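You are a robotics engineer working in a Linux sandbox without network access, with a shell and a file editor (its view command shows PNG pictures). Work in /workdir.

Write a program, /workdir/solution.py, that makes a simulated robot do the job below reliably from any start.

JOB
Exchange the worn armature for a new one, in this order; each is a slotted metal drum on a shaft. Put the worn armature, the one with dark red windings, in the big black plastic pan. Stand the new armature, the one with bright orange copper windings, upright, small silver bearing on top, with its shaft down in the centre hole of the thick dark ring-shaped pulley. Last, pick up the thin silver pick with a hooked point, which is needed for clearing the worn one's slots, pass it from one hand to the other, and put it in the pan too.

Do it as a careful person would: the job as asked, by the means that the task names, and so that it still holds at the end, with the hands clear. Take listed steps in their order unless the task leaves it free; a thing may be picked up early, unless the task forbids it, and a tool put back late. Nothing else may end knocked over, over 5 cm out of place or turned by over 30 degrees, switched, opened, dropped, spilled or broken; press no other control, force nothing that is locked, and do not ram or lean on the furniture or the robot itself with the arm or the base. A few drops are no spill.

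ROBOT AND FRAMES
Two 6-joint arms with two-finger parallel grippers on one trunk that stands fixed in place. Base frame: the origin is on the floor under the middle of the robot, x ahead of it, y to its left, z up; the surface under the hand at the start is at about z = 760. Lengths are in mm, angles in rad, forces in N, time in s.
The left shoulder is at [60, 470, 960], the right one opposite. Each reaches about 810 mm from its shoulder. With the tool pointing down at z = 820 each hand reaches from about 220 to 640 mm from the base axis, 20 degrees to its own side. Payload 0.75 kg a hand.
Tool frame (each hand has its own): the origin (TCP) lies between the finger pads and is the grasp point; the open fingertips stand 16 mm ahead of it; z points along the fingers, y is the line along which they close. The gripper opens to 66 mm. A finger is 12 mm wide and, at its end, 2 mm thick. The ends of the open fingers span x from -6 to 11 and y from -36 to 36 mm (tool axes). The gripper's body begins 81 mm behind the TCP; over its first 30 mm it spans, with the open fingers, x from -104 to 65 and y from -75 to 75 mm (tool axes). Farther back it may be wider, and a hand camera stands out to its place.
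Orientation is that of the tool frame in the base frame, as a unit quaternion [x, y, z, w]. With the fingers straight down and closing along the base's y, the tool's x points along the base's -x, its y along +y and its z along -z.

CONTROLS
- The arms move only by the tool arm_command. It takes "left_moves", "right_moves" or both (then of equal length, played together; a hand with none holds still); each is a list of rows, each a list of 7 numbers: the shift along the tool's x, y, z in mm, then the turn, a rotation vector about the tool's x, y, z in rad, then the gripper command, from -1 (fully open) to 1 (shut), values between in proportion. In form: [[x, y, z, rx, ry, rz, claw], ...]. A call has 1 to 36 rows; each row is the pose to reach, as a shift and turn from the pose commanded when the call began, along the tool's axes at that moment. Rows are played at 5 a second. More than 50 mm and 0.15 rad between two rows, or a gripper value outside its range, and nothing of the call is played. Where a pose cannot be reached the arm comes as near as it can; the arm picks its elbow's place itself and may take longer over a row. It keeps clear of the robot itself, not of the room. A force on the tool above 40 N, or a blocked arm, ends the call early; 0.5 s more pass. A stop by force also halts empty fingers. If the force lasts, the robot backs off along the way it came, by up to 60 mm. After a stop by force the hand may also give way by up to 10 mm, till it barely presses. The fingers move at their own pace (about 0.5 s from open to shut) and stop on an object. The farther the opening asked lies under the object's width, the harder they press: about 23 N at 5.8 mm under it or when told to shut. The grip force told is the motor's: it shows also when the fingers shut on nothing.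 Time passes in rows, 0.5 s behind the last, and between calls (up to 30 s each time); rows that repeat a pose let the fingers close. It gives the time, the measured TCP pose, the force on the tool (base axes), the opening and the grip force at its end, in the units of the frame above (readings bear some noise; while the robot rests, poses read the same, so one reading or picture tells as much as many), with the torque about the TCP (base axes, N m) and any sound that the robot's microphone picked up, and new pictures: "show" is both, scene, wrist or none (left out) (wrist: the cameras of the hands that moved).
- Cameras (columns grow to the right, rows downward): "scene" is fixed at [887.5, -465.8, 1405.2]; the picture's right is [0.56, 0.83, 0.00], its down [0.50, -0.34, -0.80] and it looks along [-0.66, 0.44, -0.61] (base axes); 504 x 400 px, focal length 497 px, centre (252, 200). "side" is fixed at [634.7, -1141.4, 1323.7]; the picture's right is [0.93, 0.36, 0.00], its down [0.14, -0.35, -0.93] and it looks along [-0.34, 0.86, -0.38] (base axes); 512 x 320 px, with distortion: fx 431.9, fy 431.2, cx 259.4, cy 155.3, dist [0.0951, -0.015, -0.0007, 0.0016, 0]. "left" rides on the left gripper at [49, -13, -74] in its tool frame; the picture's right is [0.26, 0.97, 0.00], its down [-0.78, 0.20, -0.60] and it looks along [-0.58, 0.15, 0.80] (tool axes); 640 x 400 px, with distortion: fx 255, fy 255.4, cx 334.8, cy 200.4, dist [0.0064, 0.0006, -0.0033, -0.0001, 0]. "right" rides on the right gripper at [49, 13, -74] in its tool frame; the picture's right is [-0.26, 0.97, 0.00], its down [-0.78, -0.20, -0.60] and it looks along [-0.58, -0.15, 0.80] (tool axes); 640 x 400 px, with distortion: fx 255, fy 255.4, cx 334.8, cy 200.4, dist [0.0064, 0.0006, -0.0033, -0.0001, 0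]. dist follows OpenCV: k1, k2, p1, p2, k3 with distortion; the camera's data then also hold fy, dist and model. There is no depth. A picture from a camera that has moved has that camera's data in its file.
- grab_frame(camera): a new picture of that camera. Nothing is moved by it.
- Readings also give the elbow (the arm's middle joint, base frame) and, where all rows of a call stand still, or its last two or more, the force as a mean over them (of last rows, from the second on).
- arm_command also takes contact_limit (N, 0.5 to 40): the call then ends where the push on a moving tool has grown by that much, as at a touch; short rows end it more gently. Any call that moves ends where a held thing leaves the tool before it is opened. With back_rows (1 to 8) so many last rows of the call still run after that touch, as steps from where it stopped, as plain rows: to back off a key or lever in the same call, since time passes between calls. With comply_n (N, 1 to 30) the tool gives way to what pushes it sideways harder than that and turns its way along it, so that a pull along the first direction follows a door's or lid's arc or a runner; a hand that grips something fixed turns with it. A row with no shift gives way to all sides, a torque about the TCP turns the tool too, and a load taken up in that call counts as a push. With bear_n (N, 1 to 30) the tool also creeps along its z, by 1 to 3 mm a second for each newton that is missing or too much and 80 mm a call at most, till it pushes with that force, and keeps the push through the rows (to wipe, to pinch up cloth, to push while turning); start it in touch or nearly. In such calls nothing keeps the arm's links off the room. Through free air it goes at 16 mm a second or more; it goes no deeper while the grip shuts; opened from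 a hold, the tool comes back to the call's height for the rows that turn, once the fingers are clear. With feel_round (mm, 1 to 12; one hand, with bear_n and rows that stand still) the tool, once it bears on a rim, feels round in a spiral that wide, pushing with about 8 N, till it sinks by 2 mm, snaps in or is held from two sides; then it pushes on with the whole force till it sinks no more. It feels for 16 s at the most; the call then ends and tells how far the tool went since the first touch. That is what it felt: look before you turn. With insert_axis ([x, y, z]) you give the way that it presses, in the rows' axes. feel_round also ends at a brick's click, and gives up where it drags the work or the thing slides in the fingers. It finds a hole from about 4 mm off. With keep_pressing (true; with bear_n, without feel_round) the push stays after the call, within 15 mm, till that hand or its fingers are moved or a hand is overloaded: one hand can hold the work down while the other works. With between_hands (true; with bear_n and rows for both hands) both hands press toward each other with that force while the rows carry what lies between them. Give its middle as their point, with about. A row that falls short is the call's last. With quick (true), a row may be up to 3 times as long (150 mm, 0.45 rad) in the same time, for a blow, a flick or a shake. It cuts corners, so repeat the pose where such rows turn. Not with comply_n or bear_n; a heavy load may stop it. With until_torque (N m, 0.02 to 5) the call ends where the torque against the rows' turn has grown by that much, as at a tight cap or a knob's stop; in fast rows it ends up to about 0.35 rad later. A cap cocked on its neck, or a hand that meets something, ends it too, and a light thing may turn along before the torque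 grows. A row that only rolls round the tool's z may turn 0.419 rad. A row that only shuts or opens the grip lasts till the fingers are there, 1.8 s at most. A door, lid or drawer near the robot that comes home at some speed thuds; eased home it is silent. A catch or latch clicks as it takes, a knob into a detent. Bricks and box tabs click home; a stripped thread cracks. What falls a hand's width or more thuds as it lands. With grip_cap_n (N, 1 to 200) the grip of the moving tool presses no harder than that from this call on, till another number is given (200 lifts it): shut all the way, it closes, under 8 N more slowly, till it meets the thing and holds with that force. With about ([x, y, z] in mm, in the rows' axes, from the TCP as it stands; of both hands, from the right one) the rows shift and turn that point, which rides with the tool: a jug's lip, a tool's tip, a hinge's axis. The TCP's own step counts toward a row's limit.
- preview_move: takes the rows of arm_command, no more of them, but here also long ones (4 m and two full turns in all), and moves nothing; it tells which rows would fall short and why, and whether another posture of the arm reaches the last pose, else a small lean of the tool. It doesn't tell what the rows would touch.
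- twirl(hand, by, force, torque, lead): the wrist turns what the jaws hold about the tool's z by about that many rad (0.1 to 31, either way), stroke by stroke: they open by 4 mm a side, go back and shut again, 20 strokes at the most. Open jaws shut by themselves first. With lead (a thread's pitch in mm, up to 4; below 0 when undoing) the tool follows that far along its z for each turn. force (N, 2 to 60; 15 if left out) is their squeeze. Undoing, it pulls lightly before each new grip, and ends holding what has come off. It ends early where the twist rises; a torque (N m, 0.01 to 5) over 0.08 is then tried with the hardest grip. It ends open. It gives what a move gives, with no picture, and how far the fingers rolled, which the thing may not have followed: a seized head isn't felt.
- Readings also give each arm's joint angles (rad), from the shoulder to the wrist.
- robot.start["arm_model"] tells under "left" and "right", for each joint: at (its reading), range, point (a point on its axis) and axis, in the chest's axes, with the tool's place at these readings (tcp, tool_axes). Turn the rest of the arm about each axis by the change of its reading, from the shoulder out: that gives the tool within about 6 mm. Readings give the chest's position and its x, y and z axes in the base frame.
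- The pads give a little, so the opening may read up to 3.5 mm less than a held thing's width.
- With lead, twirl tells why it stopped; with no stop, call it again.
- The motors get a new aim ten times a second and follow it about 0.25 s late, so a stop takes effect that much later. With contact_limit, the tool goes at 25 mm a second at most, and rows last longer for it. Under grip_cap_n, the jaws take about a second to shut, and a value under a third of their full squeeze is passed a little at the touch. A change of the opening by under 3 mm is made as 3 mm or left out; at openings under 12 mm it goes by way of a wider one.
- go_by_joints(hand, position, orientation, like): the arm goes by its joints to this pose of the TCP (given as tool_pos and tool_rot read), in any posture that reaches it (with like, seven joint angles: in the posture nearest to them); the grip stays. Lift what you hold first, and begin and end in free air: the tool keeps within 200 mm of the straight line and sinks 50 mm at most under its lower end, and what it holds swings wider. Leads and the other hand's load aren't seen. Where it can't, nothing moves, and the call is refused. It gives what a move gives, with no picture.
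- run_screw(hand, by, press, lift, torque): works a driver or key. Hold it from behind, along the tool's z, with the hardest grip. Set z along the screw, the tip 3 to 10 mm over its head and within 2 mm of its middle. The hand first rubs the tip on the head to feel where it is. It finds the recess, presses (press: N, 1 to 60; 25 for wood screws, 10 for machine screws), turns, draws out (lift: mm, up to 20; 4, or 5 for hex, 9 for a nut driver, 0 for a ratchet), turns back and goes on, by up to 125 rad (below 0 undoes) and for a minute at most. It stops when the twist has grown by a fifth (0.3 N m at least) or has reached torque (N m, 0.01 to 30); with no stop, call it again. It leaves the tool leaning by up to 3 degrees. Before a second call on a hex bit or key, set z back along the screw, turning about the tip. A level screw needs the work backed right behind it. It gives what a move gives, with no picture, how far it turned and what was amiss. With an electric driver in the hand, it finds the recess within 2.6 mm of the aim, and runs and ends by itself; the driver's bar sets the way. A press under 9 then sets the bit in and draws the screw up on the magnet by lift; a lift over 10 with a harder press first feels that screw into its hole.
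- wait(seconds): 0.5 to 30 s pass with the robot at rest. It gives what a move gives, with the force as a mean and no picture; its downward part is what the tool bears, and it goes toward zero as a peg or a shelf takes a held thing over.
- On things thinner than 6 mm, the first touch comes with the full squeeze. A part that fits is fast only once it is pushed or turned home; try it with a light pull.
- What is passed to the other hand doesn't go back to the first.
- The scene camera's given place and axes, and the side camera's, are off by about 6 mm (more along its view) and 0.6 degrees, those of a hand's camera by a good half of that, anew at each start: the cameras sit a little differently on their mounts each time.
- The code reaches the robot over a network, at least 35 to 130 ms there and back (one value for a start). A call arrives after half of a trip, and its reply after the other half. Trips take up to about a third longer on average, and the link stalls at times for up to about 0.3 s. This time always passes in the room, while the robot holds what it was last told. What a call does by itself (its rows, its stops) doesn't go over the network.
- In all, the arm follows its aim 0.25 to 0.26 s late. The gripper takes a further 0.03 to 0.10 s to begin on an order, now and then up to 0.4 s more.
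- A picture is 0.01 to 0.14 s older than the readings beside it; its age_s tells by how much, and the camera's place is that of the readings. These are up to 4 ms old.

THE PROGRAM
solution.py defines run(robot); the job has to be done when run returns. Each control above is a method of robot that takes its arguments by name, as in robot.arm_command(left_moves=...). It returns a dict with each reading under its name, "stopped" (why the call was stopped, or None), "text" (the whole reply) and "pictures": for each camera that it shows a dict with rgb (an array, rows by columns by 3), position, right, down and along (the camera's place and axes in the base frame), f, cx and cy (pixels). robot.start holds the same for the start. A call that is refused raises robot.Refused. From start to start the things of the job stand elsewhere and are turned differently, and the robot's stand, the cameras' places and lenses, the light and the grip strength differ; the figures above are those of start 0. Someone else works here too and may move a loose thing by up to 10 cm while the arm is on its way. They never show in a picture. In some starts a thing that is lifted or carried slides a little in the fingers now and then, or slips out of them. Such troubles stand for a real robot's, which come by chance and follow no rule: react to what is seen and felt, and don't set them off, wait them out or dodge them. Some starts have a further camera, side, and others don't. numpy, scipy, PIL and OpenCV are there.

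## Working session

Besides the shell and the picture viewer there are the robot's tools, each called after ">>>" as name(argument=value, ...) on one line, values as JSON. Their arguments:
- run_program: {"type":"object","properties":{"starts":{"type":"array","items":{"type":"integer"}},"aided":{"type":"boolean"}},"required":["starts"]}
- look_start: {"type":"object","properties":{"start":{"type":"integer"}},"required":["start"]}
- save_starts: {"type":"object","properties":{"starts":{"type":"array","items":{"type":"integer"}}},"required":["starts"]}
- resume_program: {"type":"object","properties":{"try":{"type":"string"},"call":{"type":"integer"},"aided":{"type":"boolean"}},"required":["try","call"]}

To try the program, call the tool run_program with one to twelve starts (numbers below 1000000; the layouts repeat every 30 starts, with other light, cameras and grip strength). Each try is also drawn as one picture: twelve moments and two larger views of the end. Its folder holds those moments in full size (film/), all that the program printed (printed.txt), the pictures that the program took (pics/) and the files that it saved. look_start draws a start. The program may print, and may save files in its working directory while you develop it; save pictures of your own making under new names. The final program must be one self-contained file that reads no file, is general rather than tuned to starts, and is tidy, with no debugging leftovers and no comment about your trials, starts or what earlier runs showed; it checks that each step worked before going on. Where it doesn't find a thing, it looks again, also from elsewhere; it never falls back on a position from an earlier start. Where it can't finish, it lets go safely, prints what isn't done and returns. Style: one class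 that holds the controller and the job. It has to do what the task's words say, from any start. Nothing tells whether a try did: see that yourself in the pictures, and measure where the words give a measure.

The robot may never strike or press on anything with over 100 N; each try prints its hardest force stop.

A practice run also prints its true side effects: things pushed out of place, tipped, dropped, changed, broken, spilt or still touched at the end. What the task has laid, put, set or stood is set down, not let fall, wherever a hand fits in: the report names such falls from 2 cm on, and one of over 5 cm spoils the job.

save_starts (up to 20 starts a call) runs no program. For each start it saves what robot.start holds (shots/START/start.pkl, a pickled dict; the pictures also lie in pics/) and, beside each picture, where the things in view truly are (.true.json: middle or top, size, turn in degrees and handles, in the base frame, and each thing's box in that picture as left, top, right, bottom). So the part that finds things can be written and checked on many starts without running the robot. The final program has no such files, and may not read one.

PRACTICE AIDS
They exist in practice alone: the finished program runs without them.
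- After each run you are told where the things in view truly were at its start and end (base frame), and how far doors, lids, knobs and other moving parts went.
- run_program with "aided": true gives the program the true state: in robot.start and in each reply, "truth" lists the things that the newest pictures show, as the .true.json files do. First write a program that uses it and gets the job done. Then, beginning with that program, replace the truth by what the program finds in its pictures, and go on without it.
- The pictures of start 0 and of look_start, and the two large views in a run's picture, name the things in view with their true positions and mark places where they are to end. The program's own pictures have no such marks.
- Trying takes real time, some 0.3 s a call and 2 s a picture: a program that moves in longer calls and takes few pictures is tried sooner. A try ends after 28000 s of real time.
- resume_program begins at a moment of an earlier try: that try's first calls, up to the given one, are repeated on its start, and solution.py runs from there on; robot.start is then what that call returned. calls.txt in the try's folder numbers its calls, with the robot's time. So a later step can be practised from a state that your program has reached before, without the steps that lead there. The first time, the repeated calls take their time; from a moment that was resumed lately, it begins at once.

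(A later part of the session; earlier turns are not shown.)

```bash
cd /workdir/dev; ls; wc -l vis.py det.py arm.py ctl.py job.py probe.py; cat build.sh; cat ctl.py
```

```text
arm.py
base.py
build.sh
col.py
common.py
ctl.py
dbg.py
det.py
dig.py
dig2.py
e4.py
exp1.py
exp2.py
exp3.py
fing.py
fing2.py
fing3.py
fing4.py
fr.py
job.py
kin.py
old1
probe.py
sh.py
strips.pkl
t1.py
t10.py
t11.py
t12.py
t13.py
t14.py
t15.py
t16.py
t17.py
t18.py
t19.py
t2.py
t20.py
t21.py
t22.py
t23.py
t24.py
t25.py
t26.py
t27.py
t28.py
t29.py
t3.py
t30.py
t31.py
t32.py
t33.py
t34.py
t35.py
t36.py
t37.py
t38.py
t39.py
t4.py
t40.py
t41.py
t42.py
t43.py
t5.py
t6.py
t7.py
t8.py
t9.py
v0.py
views.pkl
vis.py
x_draw.py
x_events.py
x_prev.py
x_sync.py
x_topple.py
  243 vis.py
  158 det.py
   41 arm.py
  506 ctl.py
  427 job.py
   87 probe.py
 1462 total
#!/bin/bash
# usage: build.sh extra files...
cd /workdir/dev
cat vis.py det.py arm.py ctl.py "$@" | grep -v '^from \(vis\|det\|arm\|ctl\) import' > ../solution.py
python -m py_compile ../solution.py
from arm import *

LABELS = {'worn': 'worn armature', 'new': 'new armature', 'pulley': 'pulley', 'pan': 'pan', 'pick': 'pick'}
PLATE_FRONT, PLATE_TOP = 181.0, 838.0
LOOSE, FIRM = 12, 200
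BARE_STRIP = np.array([-205.0, 85.0])  # From the pulley to the bench's front edge and to the tools at its back.
PINCH = np.array([3.0, 0.0, 14.0])
SOLIDS = {'worn': ((13, 0, 110), (38, 34, 80)), 'new': ((13, 0, 110), (38, 34, 73)), 'pulley': ((52, 0, 36),),
          'pick': ((62, -4, 4),)}
BODY = np.vstack([np.mgrid[-104:66:16.9, -75:76:15, -111:-80:30].reshape(3, -1).T,
                  np.mgrid[-60:61:30, -50:51:25, -231:-130:30].reshape(3, -1).T])
# The two places at which an armature can be pinched: a frame with z away from the drum, the width there, the length
# to the other end, the most that the fingers can slant across the axis, and the tilt at which it rests on that other end.
NECK = SimpleNamespace(frame=(np.eye(3), UP * 87), width=26, gap=44, length=87, slant=1.35, rest=LYING[0])
STUB = SimpleNamespace(frame=(rot(SIDEWAYS * np.pi), UP * 11), width=9, gap=30, length=99, slant=1.75, rest=np.pi - LYING[2])


def compose(a, b):
    return a[0] @ b[0], a[0] @ b[1] + a[1]


def invert(a):
    return a[0].T, -a[0].T @ a[1]


def raised(pose, height):
    return pose[0], pose[1] + UP * height


def backed(pose, distance):
    return pose[0], pose[1] - pose[0][:, 2] * distance


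def leaning(yaw, pitch=0.0, roll=0.0):
    """Tool orientation whose fingers lean from straight down by pitch towards yaw, and sideways by roll."""
    return rot(UP * yaw) @ rot([0, -pitch, 0]) @ rot([roll, 0, 0]) @ DOWN


def tilt_of(R):
    return np.arccos(np.clip(R[2, 2], -1, 1))


def pitch_of(axis):
    """How far the fingers lean against an axis, given in the tool frame, that points back at the hand."""
    return np.arctan2(-axis[0], -axis[2])


def cheapest(options):
    """The cheapest (cost, choice) pair; the choice is None if none is possible."""
    cost, choice = min(options, key=lambda option: option[0], default=(np.inf, None))
    return cost, choice if cost < np.inf else None


def pivoted(pose, angle):
    """A pose in the tool frame, turned about the line that joins the fingertips."""
    R = rot(SIDEWAYS * angle)
    return compose((R, PINCH - R @ PINCH), pose)


def displaced(a, b):
    """Whether two poses of a thing differ by more than a second look could explain."""
    return np.linalg.norm(a[1] - b[1]) > 18 or np.linalg.norm(rotvec(a[0].T @ b[0])) > 0.35


def pinch(end, spin, pitch, depth=0.0):
    """Tool pose, in an armature's frame, that pinches one of its ends."""
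    R = leaning(spin, pitch)
    return compose(end.frame, (R, R @ (UP * depth - PINCH)))


def squared(pose):
    """A round thing's pose in the hand, spun about its own axis so that its y is the closing line."""
    z = pose[0][:, 2]
    x = unit(np.cross(SIDEWAYS, z))
    return np.c_[x, np.cross(z, x), z], pose[1]


def laid(R, p):
    """A lying armature's pose, spun about its own axis so that its y is level."""
    return rot(UP * heading(R[:, 2])) @ rot(SIDEWAYS * tilt_of(R)), p


def outline(name, pose):
    """Points on the surface of a thing."""
    points = np.linspace([-63, 0, 0], [26, 0, 0], 8) if name == 'pick' else points_of(MODELS[name])[::4]
    return points @ pose[0].T + pose[1]


class Exchange:
    """Controller and job."""

    def __init__(self, robot):
        self.robot, self.reply = robot, robot.start
        self.arms = self.left, self.right = self.new_arm('left', 0), self.new_arm('right', 6)
        self.slots = {'worn': 12, 'new': 14, 'pulley': 16}
        self.state = np.zeros(18)
        self.doubt = np.diag(np.r_[JOINT_ERROR, JOINT_ERROR, np.full(6, 500.0)] ** 2)
        self.things, self.marks, self.passed = {}, {}, False
        self.front = self.back = None

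    def new_arm(self, name, slot):
        model = self.reply['arm_model'][name]
        points = np.array([*model['point'], model['tcp']])[1::2] @ self.reply['chest axes'] + self.reply['chest position']
        arm = SimpleNamespace(name=name, slot=slice(slot, slot + 6), shoulder=points[0], side=np.sign(points[0, 1]),
                              links=np.linalg.norm(np.diff(points, axis=0), axis=1), gap=66.0, mount=None, held=None, unsure=0.5)
        arm.aim = self.reading(arm)
        return arm

    def other(self, arm):
        return self.left if arm is self.right else self.right

    # Readings

    def reading(self, arm):
        return (Rotation.from_quat(self.reply[arm.name + '_tool_rot']).as_matrix(),
                np.array(self.reply[arm.name + '_tool_pos'], float))

    def joints(self, arm):
        return inverse(arm, *self.reading(arm)) + self.state[arm.slot]

    def pose(self, arm):
        return forward(arm, self.joints(arm))[:2]

    def opening(self, arm):
        return self.reply[arm.name + '_finger_gap']

    def holding(self, arm):
        """Whether the fingers still have their thing; if not, it is expected on the bench below."""
        if arm.held and self.opening(arm) < (1.5 if arm.held == 'pick' else 5):
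            self.things[arm.held] = np.eye(3), np.r_[self.pose(arm)[1][:2], BENCH]
            arm.held = None
        return bool(arm.held)

    # Motion

    def play(self, arm, steps, **options):
        """Send (pose, opening) steps as rows; False if the robot ended them early."""
        for first in range(0, len(steps), 36):
            rows, chunk = [], steps[first:first + 36]
            for pose, gap in chunk:
                R, p = compose(invert(arm.aim), pose)
                rows.append([*map(float, p), *map(float, rotvec(R)), float(1 - gap / 33)])
            self.reply = self.robot.arm_command(**{arm.name + '_moves': rows}, **options)
            arm.aim, arm.gap = chunk[-1]
            if self.reply['stopped'] or 'out of reach' in self.reply['text']:
                for halted in self.arms:
                    halted.aim, halted.unsure = self.reading(halted), 1.0
                return False
        return True

    def follow(self, arm, postures, gap):
        """Aim at a series of joint postures, in rows that are short enough for the robot."""
        aims = [arm.aim]
        for q in postures:
            (R0, p0), (R, p) = aims[-1], forward(arm, q - self.state[arm.slot])[:2]
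            turn = rotvec(R0.T @ R)
            parts = int(max(np.linalg.norm(p - p0) / 48, np.linalg.norm(turn) / 0.145)) + 1
            aims += [(R0 @ rot(turn * k / parts), p0 + (p - p0) * k / parts) for k in range(1, parts + 1)]
        return self.play(arm, [(aim, gap) for aim in aims[1:] + aims[-1:]])

    @staticmethod
    def path(arm, start, goal, shares):
        """Poses along a straight line, turned as the joints would turn them."""
        a, b = inverse(arm, *start), inverse(arm, *goal)
        return [(forward(arm, a + (b - a) * s)[0], start[1] + (goal[1] - start[1]) * s) for s in shares]

    def move(self, arm, *goals, speed=28.0, gap=None, touching=False):
        """Go through poses, aiming ahead of each joint by what its friction holds back."""
        here, q, postures = self.pose(arm), self.joints(arm), []
        lag = inverse(arm, *arm.aim) + self.state[arm.slot] - q
        # A loaded arm at full stretch needs nearly all its strength to rise, so it is spared small lifts.
        spared = arm.held in ARMATURES and q[2] < 1.05 and all(inverse(arm, *goal)[1] > q[1] - 0.022 for goal in goals)
        for goal in goals:
            turn = np.abs(inverse(arm, *goal) - q).max()
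            count = int(1.5 * max(np.linalg.norm(goal[1] - here[1]), 220 * turn) / speed) + 1
            for pose in self.path(arm, here, goal, 0.5 - 0.5 * np.cos(np.pi * np.arange(1, count + 1) / count)):
                change, (back, ahead) = inverse(arm, *pose, JOINT_LOW[2]) - q, friction(arm, q)
                if spared:
                    change[1] = max(change[1], 0)
                lag = np.clip(lag, np.where(change > 3e-4, ahead, back - 0.015), np.where(change < -3e-4, back, ahead + 0.015))
                q = q + change
                postures.append(q + lag)
            here = goal
        if not self.follow(arm, postures, arm.gap if gap is None else gap):
            return False
        if not touching and len(postures) > 2:
            # The commanded pose is known only roughly, above all after a stop; a miss in free air shows its error.
            arm.aim = forward(arm, inverse(arm, *arm.aim) + arm.unsure * (self.joints(arm) - q))[:2]
            arm.unsure = max(0.7 * arm.unsure, 0.15)
        return True

    def settle(self, arm, goal, speed=14.0):
        """Go to a pose and correct until the readings agree with it."""
        for _ in range(4):
            if not self.move(arm, goal, speed=speed) or np.linalg.norm(self.pose(arm)[1] - goal[1]) < 2:
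                return

    def ease(self, arm):
        """Stop pressing, without moving."""
        q = self.joints(arm)
        self.follow(arm, [q + friction(arm, q).mean(axis=0)], arm.gap)

    def grip(self, arm, *gaps):
        return self.play(arm, [(arm.aim, gap) for gap in gaps])

    def squeeze(self, arm, force):
        self.play(arm, [(arm.aim, 0)] * 3, grip_cap_n=force)

    def touch_down(self, arm, goal, give, gap=None):
        """Lower onto a surface that should stop the hand at goal, until the shoulder gives way by about this angle."""
        self.settle(arm, raised(goal, 8))
        press = give * np.linalg.norm((goal[1] - arm.shoulder)[:2])
        target = raised(goal, -press)
        for _ in range(4):
            if not self.move(arm, target, speed=5, gap=gap, touching=True) or self.pose(arm)[1][2] - target[1][2] > 0.6 * press + 0.5:
                return
            target = raised(target, min(self.pose(arm)[1][2] - target[1][2], 0) - 0.8 * press)

    def travel(self, arm, goal, level=935.0, gap=None):
        """Go over the things on the bench: up, across and down."""
        for speed in (28, 16):
            here = self.pose(arm)
            rise, drop = level - here[1][2], level - goal[1][2]
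            route = [raised(here, rise)] * int(rise > 8) + [raised(goal, drop)] * int(drop > 8)
            if self.move(arm, *route, goal, speed=speed, gap=gap) or (arm.held and not self.holding(arm)):
                return

    def carry(self, arm, goal):
        """Take the held thing to a pose on the lowest level that clears what is in between; False if that fails."""
        for speed in (18, 12, 12):
            ends = self.pose(arm), goal
            lowest = [outline(arm.held, compose(pose, arm.grasp))[:, 2].min() - BENCH for pose in ends]
            for level in (40, 62, 85, 115, 145):
                start, end = (raised(pose, max(level - low, 0)) for pose, low in zip(ends, lowest))
                route = self.path(arm, start, end, np.linspace(0.1, 1, 10))
                if min(self.clearance(outline(arm.held, compose(pose, arm.grasp))) for pose in route) > 20:
                    break
            self.move(arm, start, end, goal, speed=speed)
            if not self.holding(arm) or np.linalg.norm(self.pose(arm)[1] - goal[1]) < 25:
                return bool(arm.held)
        return False

    def let_go(self, arm, gap):
        """Open the fingers gently and draw them straight back."""
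        if arm.held:
            self.things[arm.held], arm.held = compose(self.pose(arm), arm.grasp), None
        self.ease(arm)
        self.grip(arm, min(self.opening(arm) + 3, gap), gap, gap)
        self.move(arm, backed(self.pose(arm), 60), speed=16)

    def park(self, arm):
        R, p = self.pose(arm)
        if arm.side * p[1] < 410 or p[2] < 940:
            self.travel(arm, (leaning(0), np.array([320, 450 * arm.side, 1000.0])))

    # Planning

    @staticmethod
    def strain(arm, pose):
        """A cost for the posture that reaches a pose; infinite if there is none."""
        q = inverse(arm, *pose)
        if (q < JOINT_LOW).any() or (q > JOINT_HIGH).any():
            return np.inf
        margin = np.minimum(q - JOINT_LOW, JOINT_HIGH - q)
        stretch = max(1.05 - q[2], 0)
        return 0.05 * (q[3] ** 2 + 0.5 * q[5] ** 2) + 3 * np.square(np.maximum(0.35 - margin, 0)).sum() + 60 * stretch ** 3

    def clearance(self, points, ignore=()):
        """The least distance from points to the things on the bench."""
        least = np.maximum(points[:, 0] - PLATE_FRONT, points[:, 2] - PLATE_TOP).min()
        for name, (R, p) in self.things.items():
            if name in ignore:
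                continue
            x, y, z = ((points - p) @ R).T
            if name == 'pan':
                outside = np.c_[np.abs(x) - 75, np.abs(y) - 45]
                wall = np.linalg.norm(np.maximum(outside, 0), axis=1) - 20 - np.clip(z, 0, 58) / 5
                least = min(least, np.maximum(np.abs(wall) - 4, z - 58).min())
            for radius, low, high in SOLIDS.get(name, ()):
                least = min(least, np.max([np.hypot(x, y) - radius, low - z, z - high], axis=0).min())
        return least

    def hand_cost(self, arm, pose, gap, ignore=()):
        """A cost for putting a hand at a pose, by its posture, the room around it and the tools behind the pulley."""
        cost = self.strain(arm, pose)
        if cost == np.inf:
            return cost
        R, p = pose
        body = BODY @ R.T + p
        jaws = np.vstack([np.linspace(part[:4], 1.6 * part[4:] - 0.6 * part[:4], 9).reshape(-1, 3) for part, _ in fingers(gap)])
        behind = np.maximum(self.back - body[:, 0], body[:, 2] - BENCH - 120).min()
        room = min(self.clearance(body), self.clearance(jaws @ R.T + p, ignore) + 4, body[:, 2].min() - BENCH - 5)
        return cost + (np.inf if room < 3 else (max(22 - min(room, behind), 0) / 15) ** 2)

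    def middle(self, name):
        R, p = self.things[name]
        return p + R[:, 2] * {'pick': 0, 'pulley': 30}.get(name, 55)

    def in_pan(self, points, margin=0.0):
        R, p = self.things['pan']
        return bool((np.abs((points - p) @ R) < [105 + margin, 75 + margin, 64]).all())

    def bench_places(self):
        """Places on the bare part of the bench."""
        places = level_grid([self.front + 70, -360], [self.back - 95, 360], 40, BENCH).reshape(-1, 3)
        return [place for place in places if 'pan' not in self.things or not self.in_pan(place, 40)]

    # Seeing

    def calibrate_camera(self, arm):
        """Measure where the hand camera sits, from the fingers against the bare bench."""
        best = -1.0
        for x, y, yaw, pitch in ((310, 560, 0.5, 0), (300, 640, 0.9, 0), (280, 480, 1.2, -0.2), (380, 560, 0.5, 0.7)):
            self.travel(arm, (leaning(arm.side * yaw, pitch), np.array([x, arm.side * y, 960.0])), gap=66)
            cam, (R, p) = self.picture(arm.name), self.reading(arm)
            cam.R, cam.p = cam.R @ R, (cam.p - p) @ R
            found = mount_error(cam, self.opening(arm))
            if found.support > best:
                best, arm.mount = found.support, compose(invert((found.R, found.p)), (cam.R.T, cam.p))
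            if best > 0.88:
                return

    def picture(self, source):
        return camera(self.robot.grab_frame(camera=source)['pictures'][source])

    def own_view(self, arm):
        """A picture from a hand's camera, placed in its tool frame, with its fingers masked."""
        cam = self.picture(arm.name)
        cam.R, cam.p = arm.mount[0].T, arm.mount[1]
        blank(cam, fingers(self.opening(arm), (FINGER, FINGER_ROOT)), np.eye(3), np.zeros(3))
        return cam

    def view(self, arm):
        """A picture from a hand's camera, placed by the calibrated arm, with its fingers and load masked."""
        cam = self.own_view(arm)
        if arm.held in ARMATURES:
            blank(cam, MODELS[arm.held], *arm.grasp, 8)
        return self.placed(arm, cam)

    def placed(self, arm, cam):
        R, cam.p = compose(self.pose(arm), arm.mount)
        cam.R = R.T
        return cam

    def learn(self, arm, name, found):
        """Kalman step on the joint errors and the place of a thing that stands upright on the bench."""
        k, middle = self.slots[name], points_of(MODELS[name]).mean(axis=0)
        centre, (_, p, axes, points) = found.R @ middle + found.p, forward(arm, self.joints(arm))
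        H = np.zeros((5, len(self.state)))
        H[:3, arm.slot], H[3:, arm.slot], H[:2, k:k + 2] = np.cross(axes, centre - points).T, axes.T[:2], -np.eye(2)
        miss = np.r_[centre - [*self.state[k:k + 2], BENCH + middle[2]], np.cross(UP, found.R[:, 2])[:2]]
        sight = centre - compose(self.pose(arm), arm.mount)[1]
        noise = np.linalg.inv(found.info + np.diag([1e-3] * 3 + [10] * 3))[:5, :5] + np.diag([0.8] * 3 + [0.012] * 2) ** 2
        noise[:3, :3] += np.outer(sight, sight) * (0.012 ** 2) + np.eye(3) * (sight @ sight) * 0.003 ** 2
        self.doubt[arm.slot, arm.slot] += np.diag(JOINT_ERROR / 25) ** 2
        for shifted in (1.0, 100.0):
            self.doubt[k:k + 2, k:k + 2] += np.eye(2) * shifted ** 2
            spread = self.doubt @ H.T
            weight = np.linalg.inv(H @ spread + noise)
            if miss @ weight @ miss < 22:
                self.state -= spread @ weight @ miss
                self.doubt -= spread @ weight @ spread.T
                return True
        return False

    def on_support(self, name, place):
        """Whether an armature at this place may be standing on the pulley or in the pan."""
        over_pulley = 'pulley' in self.things and np.linalg.norm((place - self.things['pulley'][1])[:2]) < 60
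        return name in ARMATURES and (over_pulley or ('pan' in self.things and self.in_pan(place)))

    def spot(self, arm, name, cam=None):
        """Find a resting thing in a hand camera's picture and note where it is."""
        cam = cam or self.view(arm)
        if name == 'pick':
            return self.spot_pick(cam, 0.46)
        spread, found = (20, 20, 12, 0.1, 0.1, 0.15), None
        close = name in ARMATURES and name in self.things and np.linalg.norm(self.middle(name) - cam.p) < 215
        if name in self.things:
            found = refine(cam, name, [self.things[name]], 36, spread)
        if close:
            still = fit(cam, MODELS[name], *self.things[name], spread)
            still.worth = still.support + 0.2
            found = best_of(found, still)
        for floor in (BENCH, PULLEY_TOP) if name in ARMATURES else (BENCH,):
            if not close and (found is None or found.worth < 0.8):
                found = best_of(found, find(cam, name, spread, floor))
        if found is None or found.worth < 0.62:
            return False
        if name in ARMATURES and not close:
            found = right_way_round(cam, name, found, spread)
        upright = tilt_of(found.R) < 0.35
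        if name in self.slots and upright and not self.on_support(name, found.p) and self.learn(arm, name, found):
            self.placed(arm, cam)
            self.things[name] = np.eye(3), np.r_[self.state[self.slots[name]:][:2], BENCH]
        elif name == 'pan':
            self.things[name] = rot(UP * heading(found.R[:, 0])), np.r_[found.p[:2], BENCH]
        elif upright or name == 'pulley':
            middle = points_of(MODELS[name]).mean(axis=0)
            self.things[name] = np.eye(3), found.p + found.R @ middle - middle
        else:
            self.things[name] = laid(found.R, found.p)
        return True

    def spot_pick(self, cam, needed):
        """Find the pick on the bare part of the bench and note where it is."""
        for name in MODELS.keys() & self.things.keys():
            blank(cam, MODELS[name], *self.things[name])
        low, high = (self.front + 10, -560), (self.back - 40, 560)
        searches = [(needed, lambda: find_pick(cam, low, high))]
        if 'pick' in self.things:
            last = self.things['pick']
            searches.insert(0, (needed, lambda: find_pick(cam, *np.clip(last[1][:2] + [[-40], [40]], low, high))))
            if np.linalg.norm(last[1] - cam.p) < 200:
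                searches = [(0.33, lambda: follow_pick(cam, last))]
        for least, search in searches:
            score, pose = search()
            if score > least and self.front < pose[1][0] < self.back - 30:
                self.things['pick'] = pose
                return True
        return False

    def overview(self, *names):
        """Rough places of things from the fixed cameras."""
        for name in names:
            self.things.pop(name, None)
        for source in ('scene', 'side'):
            missing = [name for name in names if name not in self.things]
            if missing and source in self.robot.start['pictures']:
                cam = self.picture(source)
                for name in missing:
                    if name == 'pick':
                        self.spot_pick(cam, 0.42)
                    elif (found := find(cam, name, FIXED_SPREAD)) and found.worth > 0.68:
                        self.things[name] = found.R, found.p
                        if source == 'scene':
                            self.marks[name] = found.R, found.p

    def shifted(self, name):
        """Whether the scene camera shows a thing away from where it showed it last."""
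        cam, mark = self.picture('scene'), self.marks.get(name)
        if mark and fit(cam, MODELS[name], *mark, (1, 1, 0.5, 0.002, 0.002, 0.01), (2, 1.5)).support > 0.5:
            return False
        found = find(cam, name, FIXED_SPREAD)
        if not found or found.worth < 0.68:
            return False
        self.marks[name] = found.R, found.p
        moved = np.linalg.norm(found.p - (mark or self.things[name])[1]) > (8 if mark else 25)
        if moved:
            self.things[name] = self.marks[name]
        return moved

    def look_at(self, arm, place, distance, yaw=0.0):
        """Bring a place into the clear part of a hand camera's picture; with a load, that is off to one side."""
        loaded, turns, options = arm.held in ARMATURES, np.arange(-0.9, 1, 0.3), []
        if loaded:
            aims = [(turn ** 2, rot(UP * turn) @ self.pose(arm)[0], side) for turn in turns for side in (-0.72, 0.72)]
        else:
            aims = [(pitch ** 2 + turn ** 2, leaning(0.6 * heading(place - arm.shoulder) + yaw + turn, pitch), 0)
                    for turn in turns for pitch in np.arange(-0.3, 0.95, 0.1)]
        for cost, R, side in aims:
            pose = R, place - R @ (arm.mount[1] + arm.mount[0] @ unit([side, -0.45, 1]) * distance)
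            pose = raised(pose, max((950 if loaded else 925) - pose[1][2], 0))
            options.append((cost + self.strain(arm, pose), pose))
        _, pose = cheapest(options)
        if pose and loaded:
            self.carry(arm, pose)
        elif pose:
            self.travel(arm, pose, gap=None if arm.held else 60)
        return self.view(arm)

    def look_again(self, arm, name, yaw=0.0):
        """The picture in which a thing was found near where it was, or None."""
        if name in self.things:
            cam = self.look_at(arm, self.middle(name), {'pan': 350, 'pick': 235}.get(name, 250), yaw)
            if self.spot(arm, name, cam):
                return cam
        return None

    def locate(self, arm, name):
        """Look at a thing where it was, else where the fixed cameras see it, else all along the bench."""
        self.park(self.other(arm))
        if cam := self.look_again(arm, name):
            return cam
        last = self.things.get(name)
        self.overview(name)
        if last:
            self.things.setdefault(name, last)
        if cam := self.look_again(arm, name, 0.6) or self.look_again(arm, name, -0.6):
            return cam
        self.things.pop(name, None)
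        for x, y in ((330, 150), (330, -50), (360, -220), (450, 0), (450, 200), (360, 380), (340, 560)):
            cam = self.look_at(arm, np.array([x, y * arm.side, BENCH + 20]), 340)
            if self.spot(arm, name, cam):
                return self.look_again(arm, name) or cam
        raise RuntimeError(f'the {LABELS[name]} was not found')

    def survey(self, arm, name):
        """Look at the pulley and an armature from two sides, which also calibrates the arm."""
        self.park(self.other(arm))
        for yaw in (-0.6, 0.6):
            seen = [thing for thing in ('pulley', name) if thing in self.things]
            if seen:
                cam = self.look_at(arm, np.mean([self.middle(thing) for thing in seen], axis=0), 300, yaw)
                for thing in ('pulley', name):
                    self.spot(arm, thing, cam)
        self.locate(arm, 'pulley')
```

```bash
cd /workdir/dev; cat job.py
```

```text
    def approach(self, arm, name, hold, stages, gap):
        """Close in on a hold, looking again at each stage; False if the thing is no longer where it was."""
        for distance in stages:
            before, goal = self.things[name], backed(compose(self.things[name], hold), distance)
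            if distance == stages[0]:
                self.travel(arm, goal, gap=gap)
            else:
                self.settle(arm, goal)
            hidden = distance == stages[-1]
            if not (self.spot(arm, name) or hidden) or displaced(before, self.things[name]):
                self.move(arm, backed(self.pose(arm), 30))
                return False
        return True

    # Armatures

    def plan_hold(self, arm, name):
        """Cost and choice of an end of the armature to pinch, with the tool's pose in the armature's frame."""
        thing, holds, options = self.things[name], [], []
        if tilt_of(thing[0]) < 0.35:
            for pitch in np.arange(-0.1, 0.85, 0.1):
                later = min(self.plan_seat(arm, invert(pinch(NECK, 0, pitch)), (0,))[0], 5) if name == 'new' else 0
                holds += [(later + (pitch - 0.15) ** 2, NECK, pinch(NECK, heading(thing[1] - arm.shoulder) + turn, pitch))
                          for turn in np.arange(-1.5, 1.6, 0.25)]
        else:
            for end, extra in ((NECK, 0), (STUB, 3 if name == 'new' else 0.3)):
                for spin, turn, pitch in product((0, np.pi), np.arange(-0.6, 0.61, 0.2), np.linspace(-end.slant, end.slant, 37)):
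                    hold = pinch(end, spin + turn, pitch, 3.5 * abs(np.sin(pitch)))
                    lean = tilt_of(-thing[0] @ hold[0])
                    if lean < 1:
                        holds.append((extra + 3 * max(abs(pitch) + 0.3 - end.slant, 0) + 3 * turn ** 2 + 2 * lean ** 2, end, hold))
        for cost, end, hold in holds:
            pose = compose(thing, hold)
            cost += self.strain(arm, self.hoisted(name, end, pose[0], 60))
            if cost < np.inf:
                cost += self.hand_cost(arm, pose, end.gap, [name]) + self.hand_cost(arm, backed(pose, 75), end.gap)
                options.append((cost, (end, hold)))
        return cheapest(options)

    def hoisted(self, name, end, R, height):
        """Tool pose at which an armature hangs by this end at some height over where it rests."""
        floor = outline(name, self.things[name])[:, 2].min()
        return R, np.r_[self.middle(name)[:2], floor + end.length + height] - R @ PINCH

    def measure_held(self, arm):
        """Update how the armature hangs in the hand; False if it has left the fingers or cannot be made out."""
        cam, model, spread = self.own_view(arm), MODELS[arm.held], (3, 1.5, 3, 0.03, 0.1, 0.03)
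        fits = [fit(cam, model, *arm.grasp, spread)]
        if fits[0].support < 0.46 or evidence(fits[0]) < 70:
            for angle, (across, down) in product(np.arange(-1.7, 1.71, 0.1), ((0, 0), (-4, 0), (4, 0), (0, 6), (0, 12), (0, 19))):
                R = rot(SIDEWAYS * (angle + np.pi))
                guess = compose((R, PINCH + R @ [across, 0, -down]), invert(arm.end.frame))
                fits.append(fit(cam, model, *guess, spread, (5, 3, 2, 2, 1.5)))
        best = max(fits, key=evidence)
        if evidence(best) > 18:
            R, p = compose((best.R, best.p), arm.end.frame)
            arm.grasp = compose(squared((swing(UP, R[:, 2] * [1, 0.5, 1]), p)), invert(arm.end.frame))
        else:
            self.reply = self.robot.wait(seconds=0.5)
        return self.holding(arm) and evidence(best) > 18

    def take_armature(self, arm, name):
        """Pick up an armature so that it hangs from the fingers; a lying one swings upright in a light grip."""
        _, plan = self.plan_hold(arm, name)
        if plan is None:
            raise RuntimeError(f'the {LABELS[name]} lies where no hand can take it')
        end, hold = plan
        if not self.approach(arm, name, hold, (80, 35, 0), end.gap):
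            return False
        self.settle(arm, compose(self.things[name], hold))
        self.grip(arm, end.width + 10, end.width + 4, end.width, 0, 0)
        if abs(self.opening(arm) - end.width) > 6:
            self.let_go(arm, max(end.gap, self.opening(arm) + 14))
            return False
        lying, lifted = tilt_of(self.things[name][0]) > 0.35, self.hoisted(name, end, self.pose(arm)[0], 25)
        arm.held, arm.end, arm.grasp = name, end, compose(invert(self.pose(arm)), self.things.pop(name))
        if lying:
            self.squeeze(arm, LOOSE)
        self.move(arm, lifted, speed=10)
        if lying:
            self.squeeze(arm, FIRM)
        return self.holding(arm) and self.measure_held(arm)

    def fetch(self, name, usual):
        """Take an armature with the hand that suits it best; that hand, or None if it did not work."""
        arm = min(self.arms, key=lambda arm: self.plan_hold(arm, name)[0] + 2.5 * (arm is not usual))
        if arm is not usual:
            self.survey(arm, name)
            self.locate(arm, name)
        return arm if self.take_armature(arm, name) else None

    def bring_over(self, arm, name, plan, height):
        """Carry the held thing over its planned place, following the pan or pulley if that has been moved."""
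        for _ in range(3):
            _, poses = plan()
            if not poses or not self.carry(arm, raised(poses[0], height)):
                return None
            if not self.shifted(name):
                break
            self.locate(arm, name)
            if not self.holding(arm):
                return None
        if arm.held in ARMATURES and not self.measure_held(arm):
            return None
        _, poses = plan()
        return poses if poses and self.carry(arm, raised(poses[0], height)) else None

    def plan_laying(self, arm, places, tilt, later=lambda pose: 0):
        """Cost and tool poses that set the hanging armature down and tip it over; last, the armature's own pose."""
        tilts, options, here = np.linspace(0.28, tilt, 5), [], self.pose(arm)
        points = outline(arm.held, invert(arm.end.frame))
        heights = np.array([-(points @ rot(SIDEWAYS * t)[2]).min() for t in tilts])
        runs = cumulative_trapezoid(heights, tilts, initial=0)
        runs += (arm.end.length - 55) * np.sin(tilt) - runs[-1]
        hang = squared(compose(arm.grasp, arm.end.frame))
        for place, yaw, side in product(places, np.arange(24) * np.pi / 12, (1, -1)):
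            frame = rot(UP * yaw)
            ends = [(frame @ rot(SIDEWAYS * side * tilts[k]), place + frame[:, 0] * side * runs[k] + UP * heights[k]) for k in (0, -1)]
            R = ends[0][0] @ hang[0].T
            if -R[:, 2] @ ends[1][0][:, 2] < np.cos(arm.end.slant):
                continue
            poses = [(R, place + frame[:, 0] * side * run + UP * height - R @ hang[1]) for run, height in zip(runs, heights)]
            cost = self.strain(arm, raised(poses[0], 80)) + 0.3 * tilt_of(-R) ** 2
            cost += np.linalg.norm(rotvec(here[0].T @ R)) / 5 + np.linalg.norm((poses[0][1] - here[1])[:2]) / 250
            options.append((cost, poses, [compose(end, invert(arm.end.frame)) for end in ends]))
        best = np.inf, None
        for cost, poses, (first, last) in sorted(options, key=lambda option: option[0]):
            if cost >= best[0]:
                break
            room = min(self.clearance(outline(arm.held, pose)) for pose in (first, last))
            cost += (max(16 - room, 0) / 5) ** 2 + self.hand_cost(arm, poses[0], 26) + self.hand_cost(arm, poses[-1], 44)
            if room > 0 and cost < best[0]:
                best = cheapest([best, (cost + later(laid(*last)), [*poses, laid(*last)])])
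        return best

    def lay_armature(self, arm, plan):
        *poses, resting_pose = plan
        self.touch_down(arm, poses[0], 0.02)
        if self.holding(arm):
            self.move(arm, *poses[1:-1], raised(poses[-1], -3), speed=10, touching=True)
            arm.grasp = compose(invert(poses[-1]), resting_pose)
            self.let_go(arm, arm.end.gap)

    def put_aside(self, arm):
        """Lay what a hand holds on the bench, so that it is easy to take again."""
        def retake(pose):
            taker = self.right if arm.held == 'worn' else arm
            holds = [compose(pose, pinch(NECK, spin, pitch)) for spin, pitch in ((0, 1.15), (np.pi, -1.15))]
            return min(self.hand_cost(taker, hold, 44) + self.strain(taker, raised(hold, 90)) for hold in holds)

        if arm.held == 'pick':
            near = [place for place in self.bench_places() if np.linalg.norm((place - self.left.shoulder)[:2]) < 580]
            _, plan = self.plan_pick_place(arm, near)
        else:
            _, plan = self.plan_laying(arm, self.bench_places(), np.pi / 2 if arm.end is STUB else NECK.rest, retake)
        if plan and self.carry(arm, raised(plan[0], 30)):
            (self.lay_pick if arm.held == 'pick' else self.lay_armature)(arm, plan)
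        elif self.holding(arm):
            drop = outline(arm.held, compose(self.pose(arm), arm.grasp))[:, 2].min() - BENCH
            self.touch_down(arm, raised(self.pose(arm), -drop), 0.012)
            self.let_go(arm, 44)

    def worn_binned(self):
        self.locate(self.right, 'pan')
        self.locate(self.right, 'worn')
        return self.in_pan(self.middle('worn'))

    def bin_worn(self):
        def plan():
            R, p = self.things['pan']
            return self.plan_laying(arm, [np.r_[p[:2] + R[:2, 0] * x, PAN_FLOOR] for x in (-45, -30, 30, 45)], arm.end.rest)

        arm = self.right
        if self.fetch('worn', arm) is arm and (poses := self.bring_over(arm, 'pan', plan, 82)):
            self.lay_armature(arm, poses)

    def plan_seat(self, arm, grasp, slants=(0, -0.1, 0.1, -0.2, 0.2)):
        """Cost and tool pose that put the new armature's shaft in the pulley's hole."""
        place, options = self.things['pulley'][1] + UP * 20, []
        for slant, turn in product(slants, np.arange(-1.2, 1.3, 0.15)):
            R = rot(UP * (heading(place - arm.shoulder) + turn)) @ rot(SIDEWAYS * slant)
            tool = compose((R, place - R[:, 2] * 17), invert(squared(grasp)))
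            options.append((self.hand_cost(arm, tool, 44) + self.strain(arm, raised(tool, 60)) + 30 * slant ** 2, [tool]))
        return cheapest(options)

    def rehang(self, arm):
        """Tip the hand until the armature, swinging in the pinch, sits at an angle that suits the pulley."""
        least, wanted = cheapest([(self.plan_seat(arm, invert(pinch(NECK, 0, pitch)), (0,))[0] + (pitch - 0.15) ** 2, pitch)
                                  for pitch in np.arange(-0.1, 0.85, 0.1)])
        for beyond in (0.4, 0.6):
            if wanted is None or self.plan_seat(arm, arm.grasp)[0] < least + 1.5:
                break
            pitch = wanted + beyond * np.sign(wanted - pitch_of(arm.grasp[0][:, 2]))
            R, p = self.pose(arm)
            turned_to = [leaning(heading(p - arm.shoulder) + turn, pitch) for turn in np.arange(-1.2, 1.3, 0.3)]
            poses = [(Q, p + (R - Q) @ PINCH) for Q in turned_to]
            _, pose = cheapest([(self.hand_cost(arm, pose, 26) + np.linalg.norm(rotvec(R.T @ pose[0])) / 2, pose) for pose in poses])
            if pose is None:
                break
            self.move(arm, pose, speed=18)
            self.squeeze(arm, LOOSE)
            self.squeeze(arm, FIRM)
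            if not (self.holding(arm) and self.measure_held(arm)):
                return False
        return True

    def lower_into_pulley(self, arm, R):
        """Lower the shaft into the hole; False, with the armature lifted again, if it meets something on the way."""
        def goal():
            return R, self.things['pulley'][1] + UP * 20 - R @ (arm.grasp[1] + 17 * arm.grasp[0][:, 2])

        self.settle(arm, raised(goal(), 48))
        if not (self.holding(arm) and self.measure_held(arm)):
            return False
        self.settle(arm, raised(goal(), 44))
        self.move(arm, raised(goal(), 17), speed=6, touching=True)
        if self.pose(arm)[1][2] > goal()[1][2] + 26:
            self.move(arm, raised(goal(), 58), speed=12)
            return False
        self.touch_down(arm, goal(), 0.013)
        return self.holding(arm)

    def new_seated(self):
        cam = self.locate(self.left, 'new')
        R, p = self.things['new']
        if tilt_of(R) > 0.2 or p[2] > BENCH + 20:
            return False
        blank(cam, MODELS['new'], R, p, 0)
        around = (render(cam, MODELS['pulley'], R, p) > 0) & (cam.free > 0)
        return around.any() and np.maximum(cam.looks['black'], cam.looks['plate'])[around].mean() > 0.55

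    def seat_new(self):
        arm = self.fetch('new', self.left)
        if not (arm and arm.end is NECK and self.rehang(arm)):
            return
        for _ in range(3):
            poses = self.bring_over(arm, 'pulley', lambda: self.plan_seat(arm, arm.grasp), 58)
            if poses and self.lower_into_pulley(arm, poses[0][0]):
                self.let_go(arm, 44)
            if not (poses and self.holding(arm)):
                return
            self.locate(arm, 'pulley')
            if not self.holding(arm):
                return

    # The pick

    def plan_pinch(self, arm):
        """Cost and tool pose, in the pick's frame, that take one end of its handle and leave the other free."""
        tips, options = np.vstack([part[:4] for part, _ in fingers(9)]) - [3, 0, 16], []
        for (yaw, along), pitch, roll in product(((0, 14), (np.pi, -14)), np.arange(-0.6, 0.65, 0.1), np.arange(-0.42, 0.43, 0.07)):
            R = leaning(yaw, pitch, roll)
            hold = R, [along, 0, 0] + R @ [-3, 0, (-3.5 - (tips @ R[2]).min()) / R[2, 2] - 16]
            pose = compose(self.things['pick'], hold)
            cost = self.hand_cost(arm, pose, 22, ['pick']) + self.hand_cost(arm, backed(pose, 70), 22)
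            options.append((cost + 2 * pitch ** 2 + 8 * roll ** 2, hold))
        return cheapest(options)

    def take_pick(self, arm):
        _, hold = self.plan_pinch(arm)
        if hold is None:
            raise RuntimeError('the pick lies where the hand cannot take it')
        if not self.approach(arm, 'pick', hold, (80, 25), 26):
            return False
        self.touch_down(arm, compose(self.things['pick'], hold), 0.012, 17)
        self.ease(arm)
        self.grip(arm, 9, 0, 0)
        if not 1.5 < self.opening(arm) < 10:
            self.let_go(arm, 26)
            return False
        arm.held, arm.grasp = 'pick', invert(hold)
        del self.things['pick']
        self.move(arm, backed(self.pose(arm), 50), speed=14)
        return self.holding(arm)

    def offered(self, giver):
        """Frame, in the giver's tool frame, of the free part of the pick's handle."""
        R, p = giver.grasp
        along = R[:, 0] * np.sign(R[0, 0])
        across = np.cross(along, SIDEWAYS)
        return np.c_[along, np.cross(across, along), across], p + along * max(14, 21 - (p - PINCH) @ along)

    def plan_meeting(self, giver, taker):
        """Cost and choice of the giver's pose, with the pick level, and the taker's pose in the offered frame."""
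        options = []
        for inset, y, z, lean in product((125, 90, 55), (-60, 0, 60), (900, 930, 960, 990), (1.0, 1.15, 1.3)):
            place, Q = (leaning(0, 0, -lean), np.array([self.front + inset, y, z])), leaning(0, 0, 1.85 - lean)
            give, take = compose(place, invert(self.offered(giver))), (Q, place[1] - Q @ [3, 0, 7])
            cost = self.hand_cost(giver, give, 8) + self.hand_cost(taker, take, 30) + self.strain(taker, backed(take, 70))
            options.append((cost + (z - 900) / 200 + (125 - inset) / 90 + (lean - 1.15) ** 2, (give, compose(invert(place), take))))
        return cheapest(options)

    def measure_offered(self, giver, taker):
        """Update how the pick sits in the giver's fingers from the taker's picture."""
        cam, (R, p) = self.view(taker), self.pose(giver)
        cam.R, cam.p = cam.R @ R, (cam.p - p) @ R
        blank(cam, fingers(self.opening(giver)), np.eye(3), np.zeros(3), 4)
        fits = []
        for angle, along, deep in product(np.arange(-0.4, 0.41, 0.1), range(-16, 17, 4), (-3, 0, 3)):
            Q, q = pivoted(giver.grasp, angle)
            fits.append(fit(cam, PICK, Q, q + Q[:, 0] * along + UP * deep, (4, 1.5, 3, 0.02, 0.08, 0.03), (4, 2, 1.5)))
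        best = max(fits, key=lambda found: evidence(found, 0.3))
        if best.support > 0.42 and len(best.found) > 40:
            giver.grasp = best.R, best.p

    def pass_pick(self, giver, taker):
        def take():
            return compose(compose(self.pose(giver), self.offered(giver)), hold)

        _, plan = self.plan_meeting(giver, taker)
        if plan is None:
            return False
        give, hold = plan
        self.travel(giver, give, 930)
        if self.holding(giver):
            self.travel(taker, backed(take(), 70), 1000, gap=30)
        if self.holding(giver):
            self.settle(taker, backed(take(), 30))
            self.measure_offered(giver, taker)
            self.settle(taker, backed(take(), 22))
            self.settle(taker, take())
            self.grip(taker, 18, 9, 0, 0)
            self.passed = 1.5 < self.opening(taker) < 10
            if self.passed:
                taker.held, taker.grasp = 'pick', compose(invert(take()), compose(self.pose(giver), giver.grasp))
                giver.held = None
            self.let_go(*((giver, 26) if self.passed else (taker, 30)))
        self.park(giver if self.passed else taker)
        return self.passed

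    def plan_pick_place(self, arm, places):
        """Cost and tool pose that lay the pick level, with its middle on one of these places."""
        along = arm.grasp[0][:, 0] * np.sign(arm.grasp[0][0, 0])
        rod, here, options = outline('pick', arm.grasp), self.pose(arm), []
        for place, yaw in product(places, np.arange(-6, 7) * np.pi / 12):
            R = leaning(yaw, np.clip(-np.arctan2(along[2], along[0]), -0.6, 0.6))
            lowest = (np.vstack([rod + UP * 3.5, FINGER[:2]]) @ R[2]).min()
            pose = R, np.r_[(place - R @ rod.mean(axis=0))[:2], place[2] - lowest]
            room = self.clearance(np.vstack([rod @ R.T + pose[1] + UP * height for height in range(0, 70, 12)]))
            if room > 4:
                cost = (max(25 - room, 0) / 12) ** 2 + np.linalg.norm((pose[1] - here[1])[:2]) / 400
                options.append((cost + self.hand_cost(arm, pose, 20), [pose]))
        return cheapest(options)

    def lay_pick(self, arm, plan):
        self.touch_down(arm, plan[0], 0.012)
        if self.holding(arm):
            self.let_go(arm, 18)

    def pick_binned(self):
        if not self.passed or self.holding(self.right):
            return False
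        R, p = self.things['pan']
        for place, yaw in ((self.middle('pick'), 0), (p, 0.7), (p, -0.7)):
            if self.in_pan(place, 60):
                cam = self.look_at(self.right, place, 260, yaw)
                self.spot(self.right, 'worn', cam)
                blank(cam, MODELS['worn'], *self.things['worn'])
                cam.free &= render(cam, [(rounded(187, 127, 22, PAN_FLOOR - BENCH), 'black')], R, p)
                if find_pick(cam, p[:2] - 100, p[:2] + 100, in_pan=True)[0] > 0.52:
                    return True
        return False

    def bin_pick(self):
        def plan():
            R, p = self.things['pan']
            grid = level_grid([-75, -45], [75, 45], 15, PAN_FLOOR - BENCH).reshape(-1, 3)
            return self.plan_pick_place(self.right, grid @ R.T + p)

        arm = self.right if self.passed else self.left
        self.locate(arm, 'pick')
        if self.plan_pinch(arm)[1] is None:
            arm = self.other(arm)
            self.locate(arm, 'pick')
        if self.take_pick(arm) and arm is self.left:
            for _ in range(2):
                if self.pass_pick(self.left, self.right) or not self.holding(self.left):
                    break
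        if self.passed and self.holding(self.right) and (poses := self.bring_over(self.right, 'pan', plan, 85)):
            self.lay_pick(self.right, poses)

    # The job

    def achieve(self, done, attempt):
        """Try a step until a fresh look shows it done; a hand that is left holding something lays it down."""
        for _ in range(8):
            if done():
                return
            attempt()
            self.empty_hands()
        if not done():
            raise RuntimeError('it did not work in eight attempts')

    def empty_hands(self):
        for arm in self.arms:
            if self.holding(arm):
                self.put_aside(arm)

    def run(self):
        left_to_do = ['putting the worn armature in the pan', 'standing the new armature in the pulley',
                      'passing the pick from hand to hand and putting it in the pan']
        try:
            self.overview('worn', 'new', 'pulley', 'pan')
            for arm in self.arms:
                self.calibrate_camera(arm)
            self.survey(self.right, 'worn')
            self.front, self.back = self.marks.get('pulley', self.things['pulley'])[1][0] + BARE_STRIP
            self.overview('pick')
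            self.achieve(self.worn_binned, self.bin_worn)
            del left_to_do[0]
            self.survey(self.left, 'new')
            self.achieve(self.new_seated, self.seat_new)
            del left_to_do[0]
            self.achieve(self.pick_binned, self.bin_pick)
            left_to_do = ['making sure that both armatures are still in their places']
            self.achieve(self.worn_binned, self.bin_worn)
            self.achieve(self.new_seated, self.seat_new)
            print('Done.')
        except (RuntimeError, self.robot.Refused) as trouble:
            print(f'Stopped: {trouble}. Not done: {"; ".join(left_to_do)}.')
        try:
            self.empty_hands()
            for arm in self.arms:
                self.park(arm)
        except self.robot.Refused as trouble:
            print(f'The hands could not be cleared: {trouble}')
```

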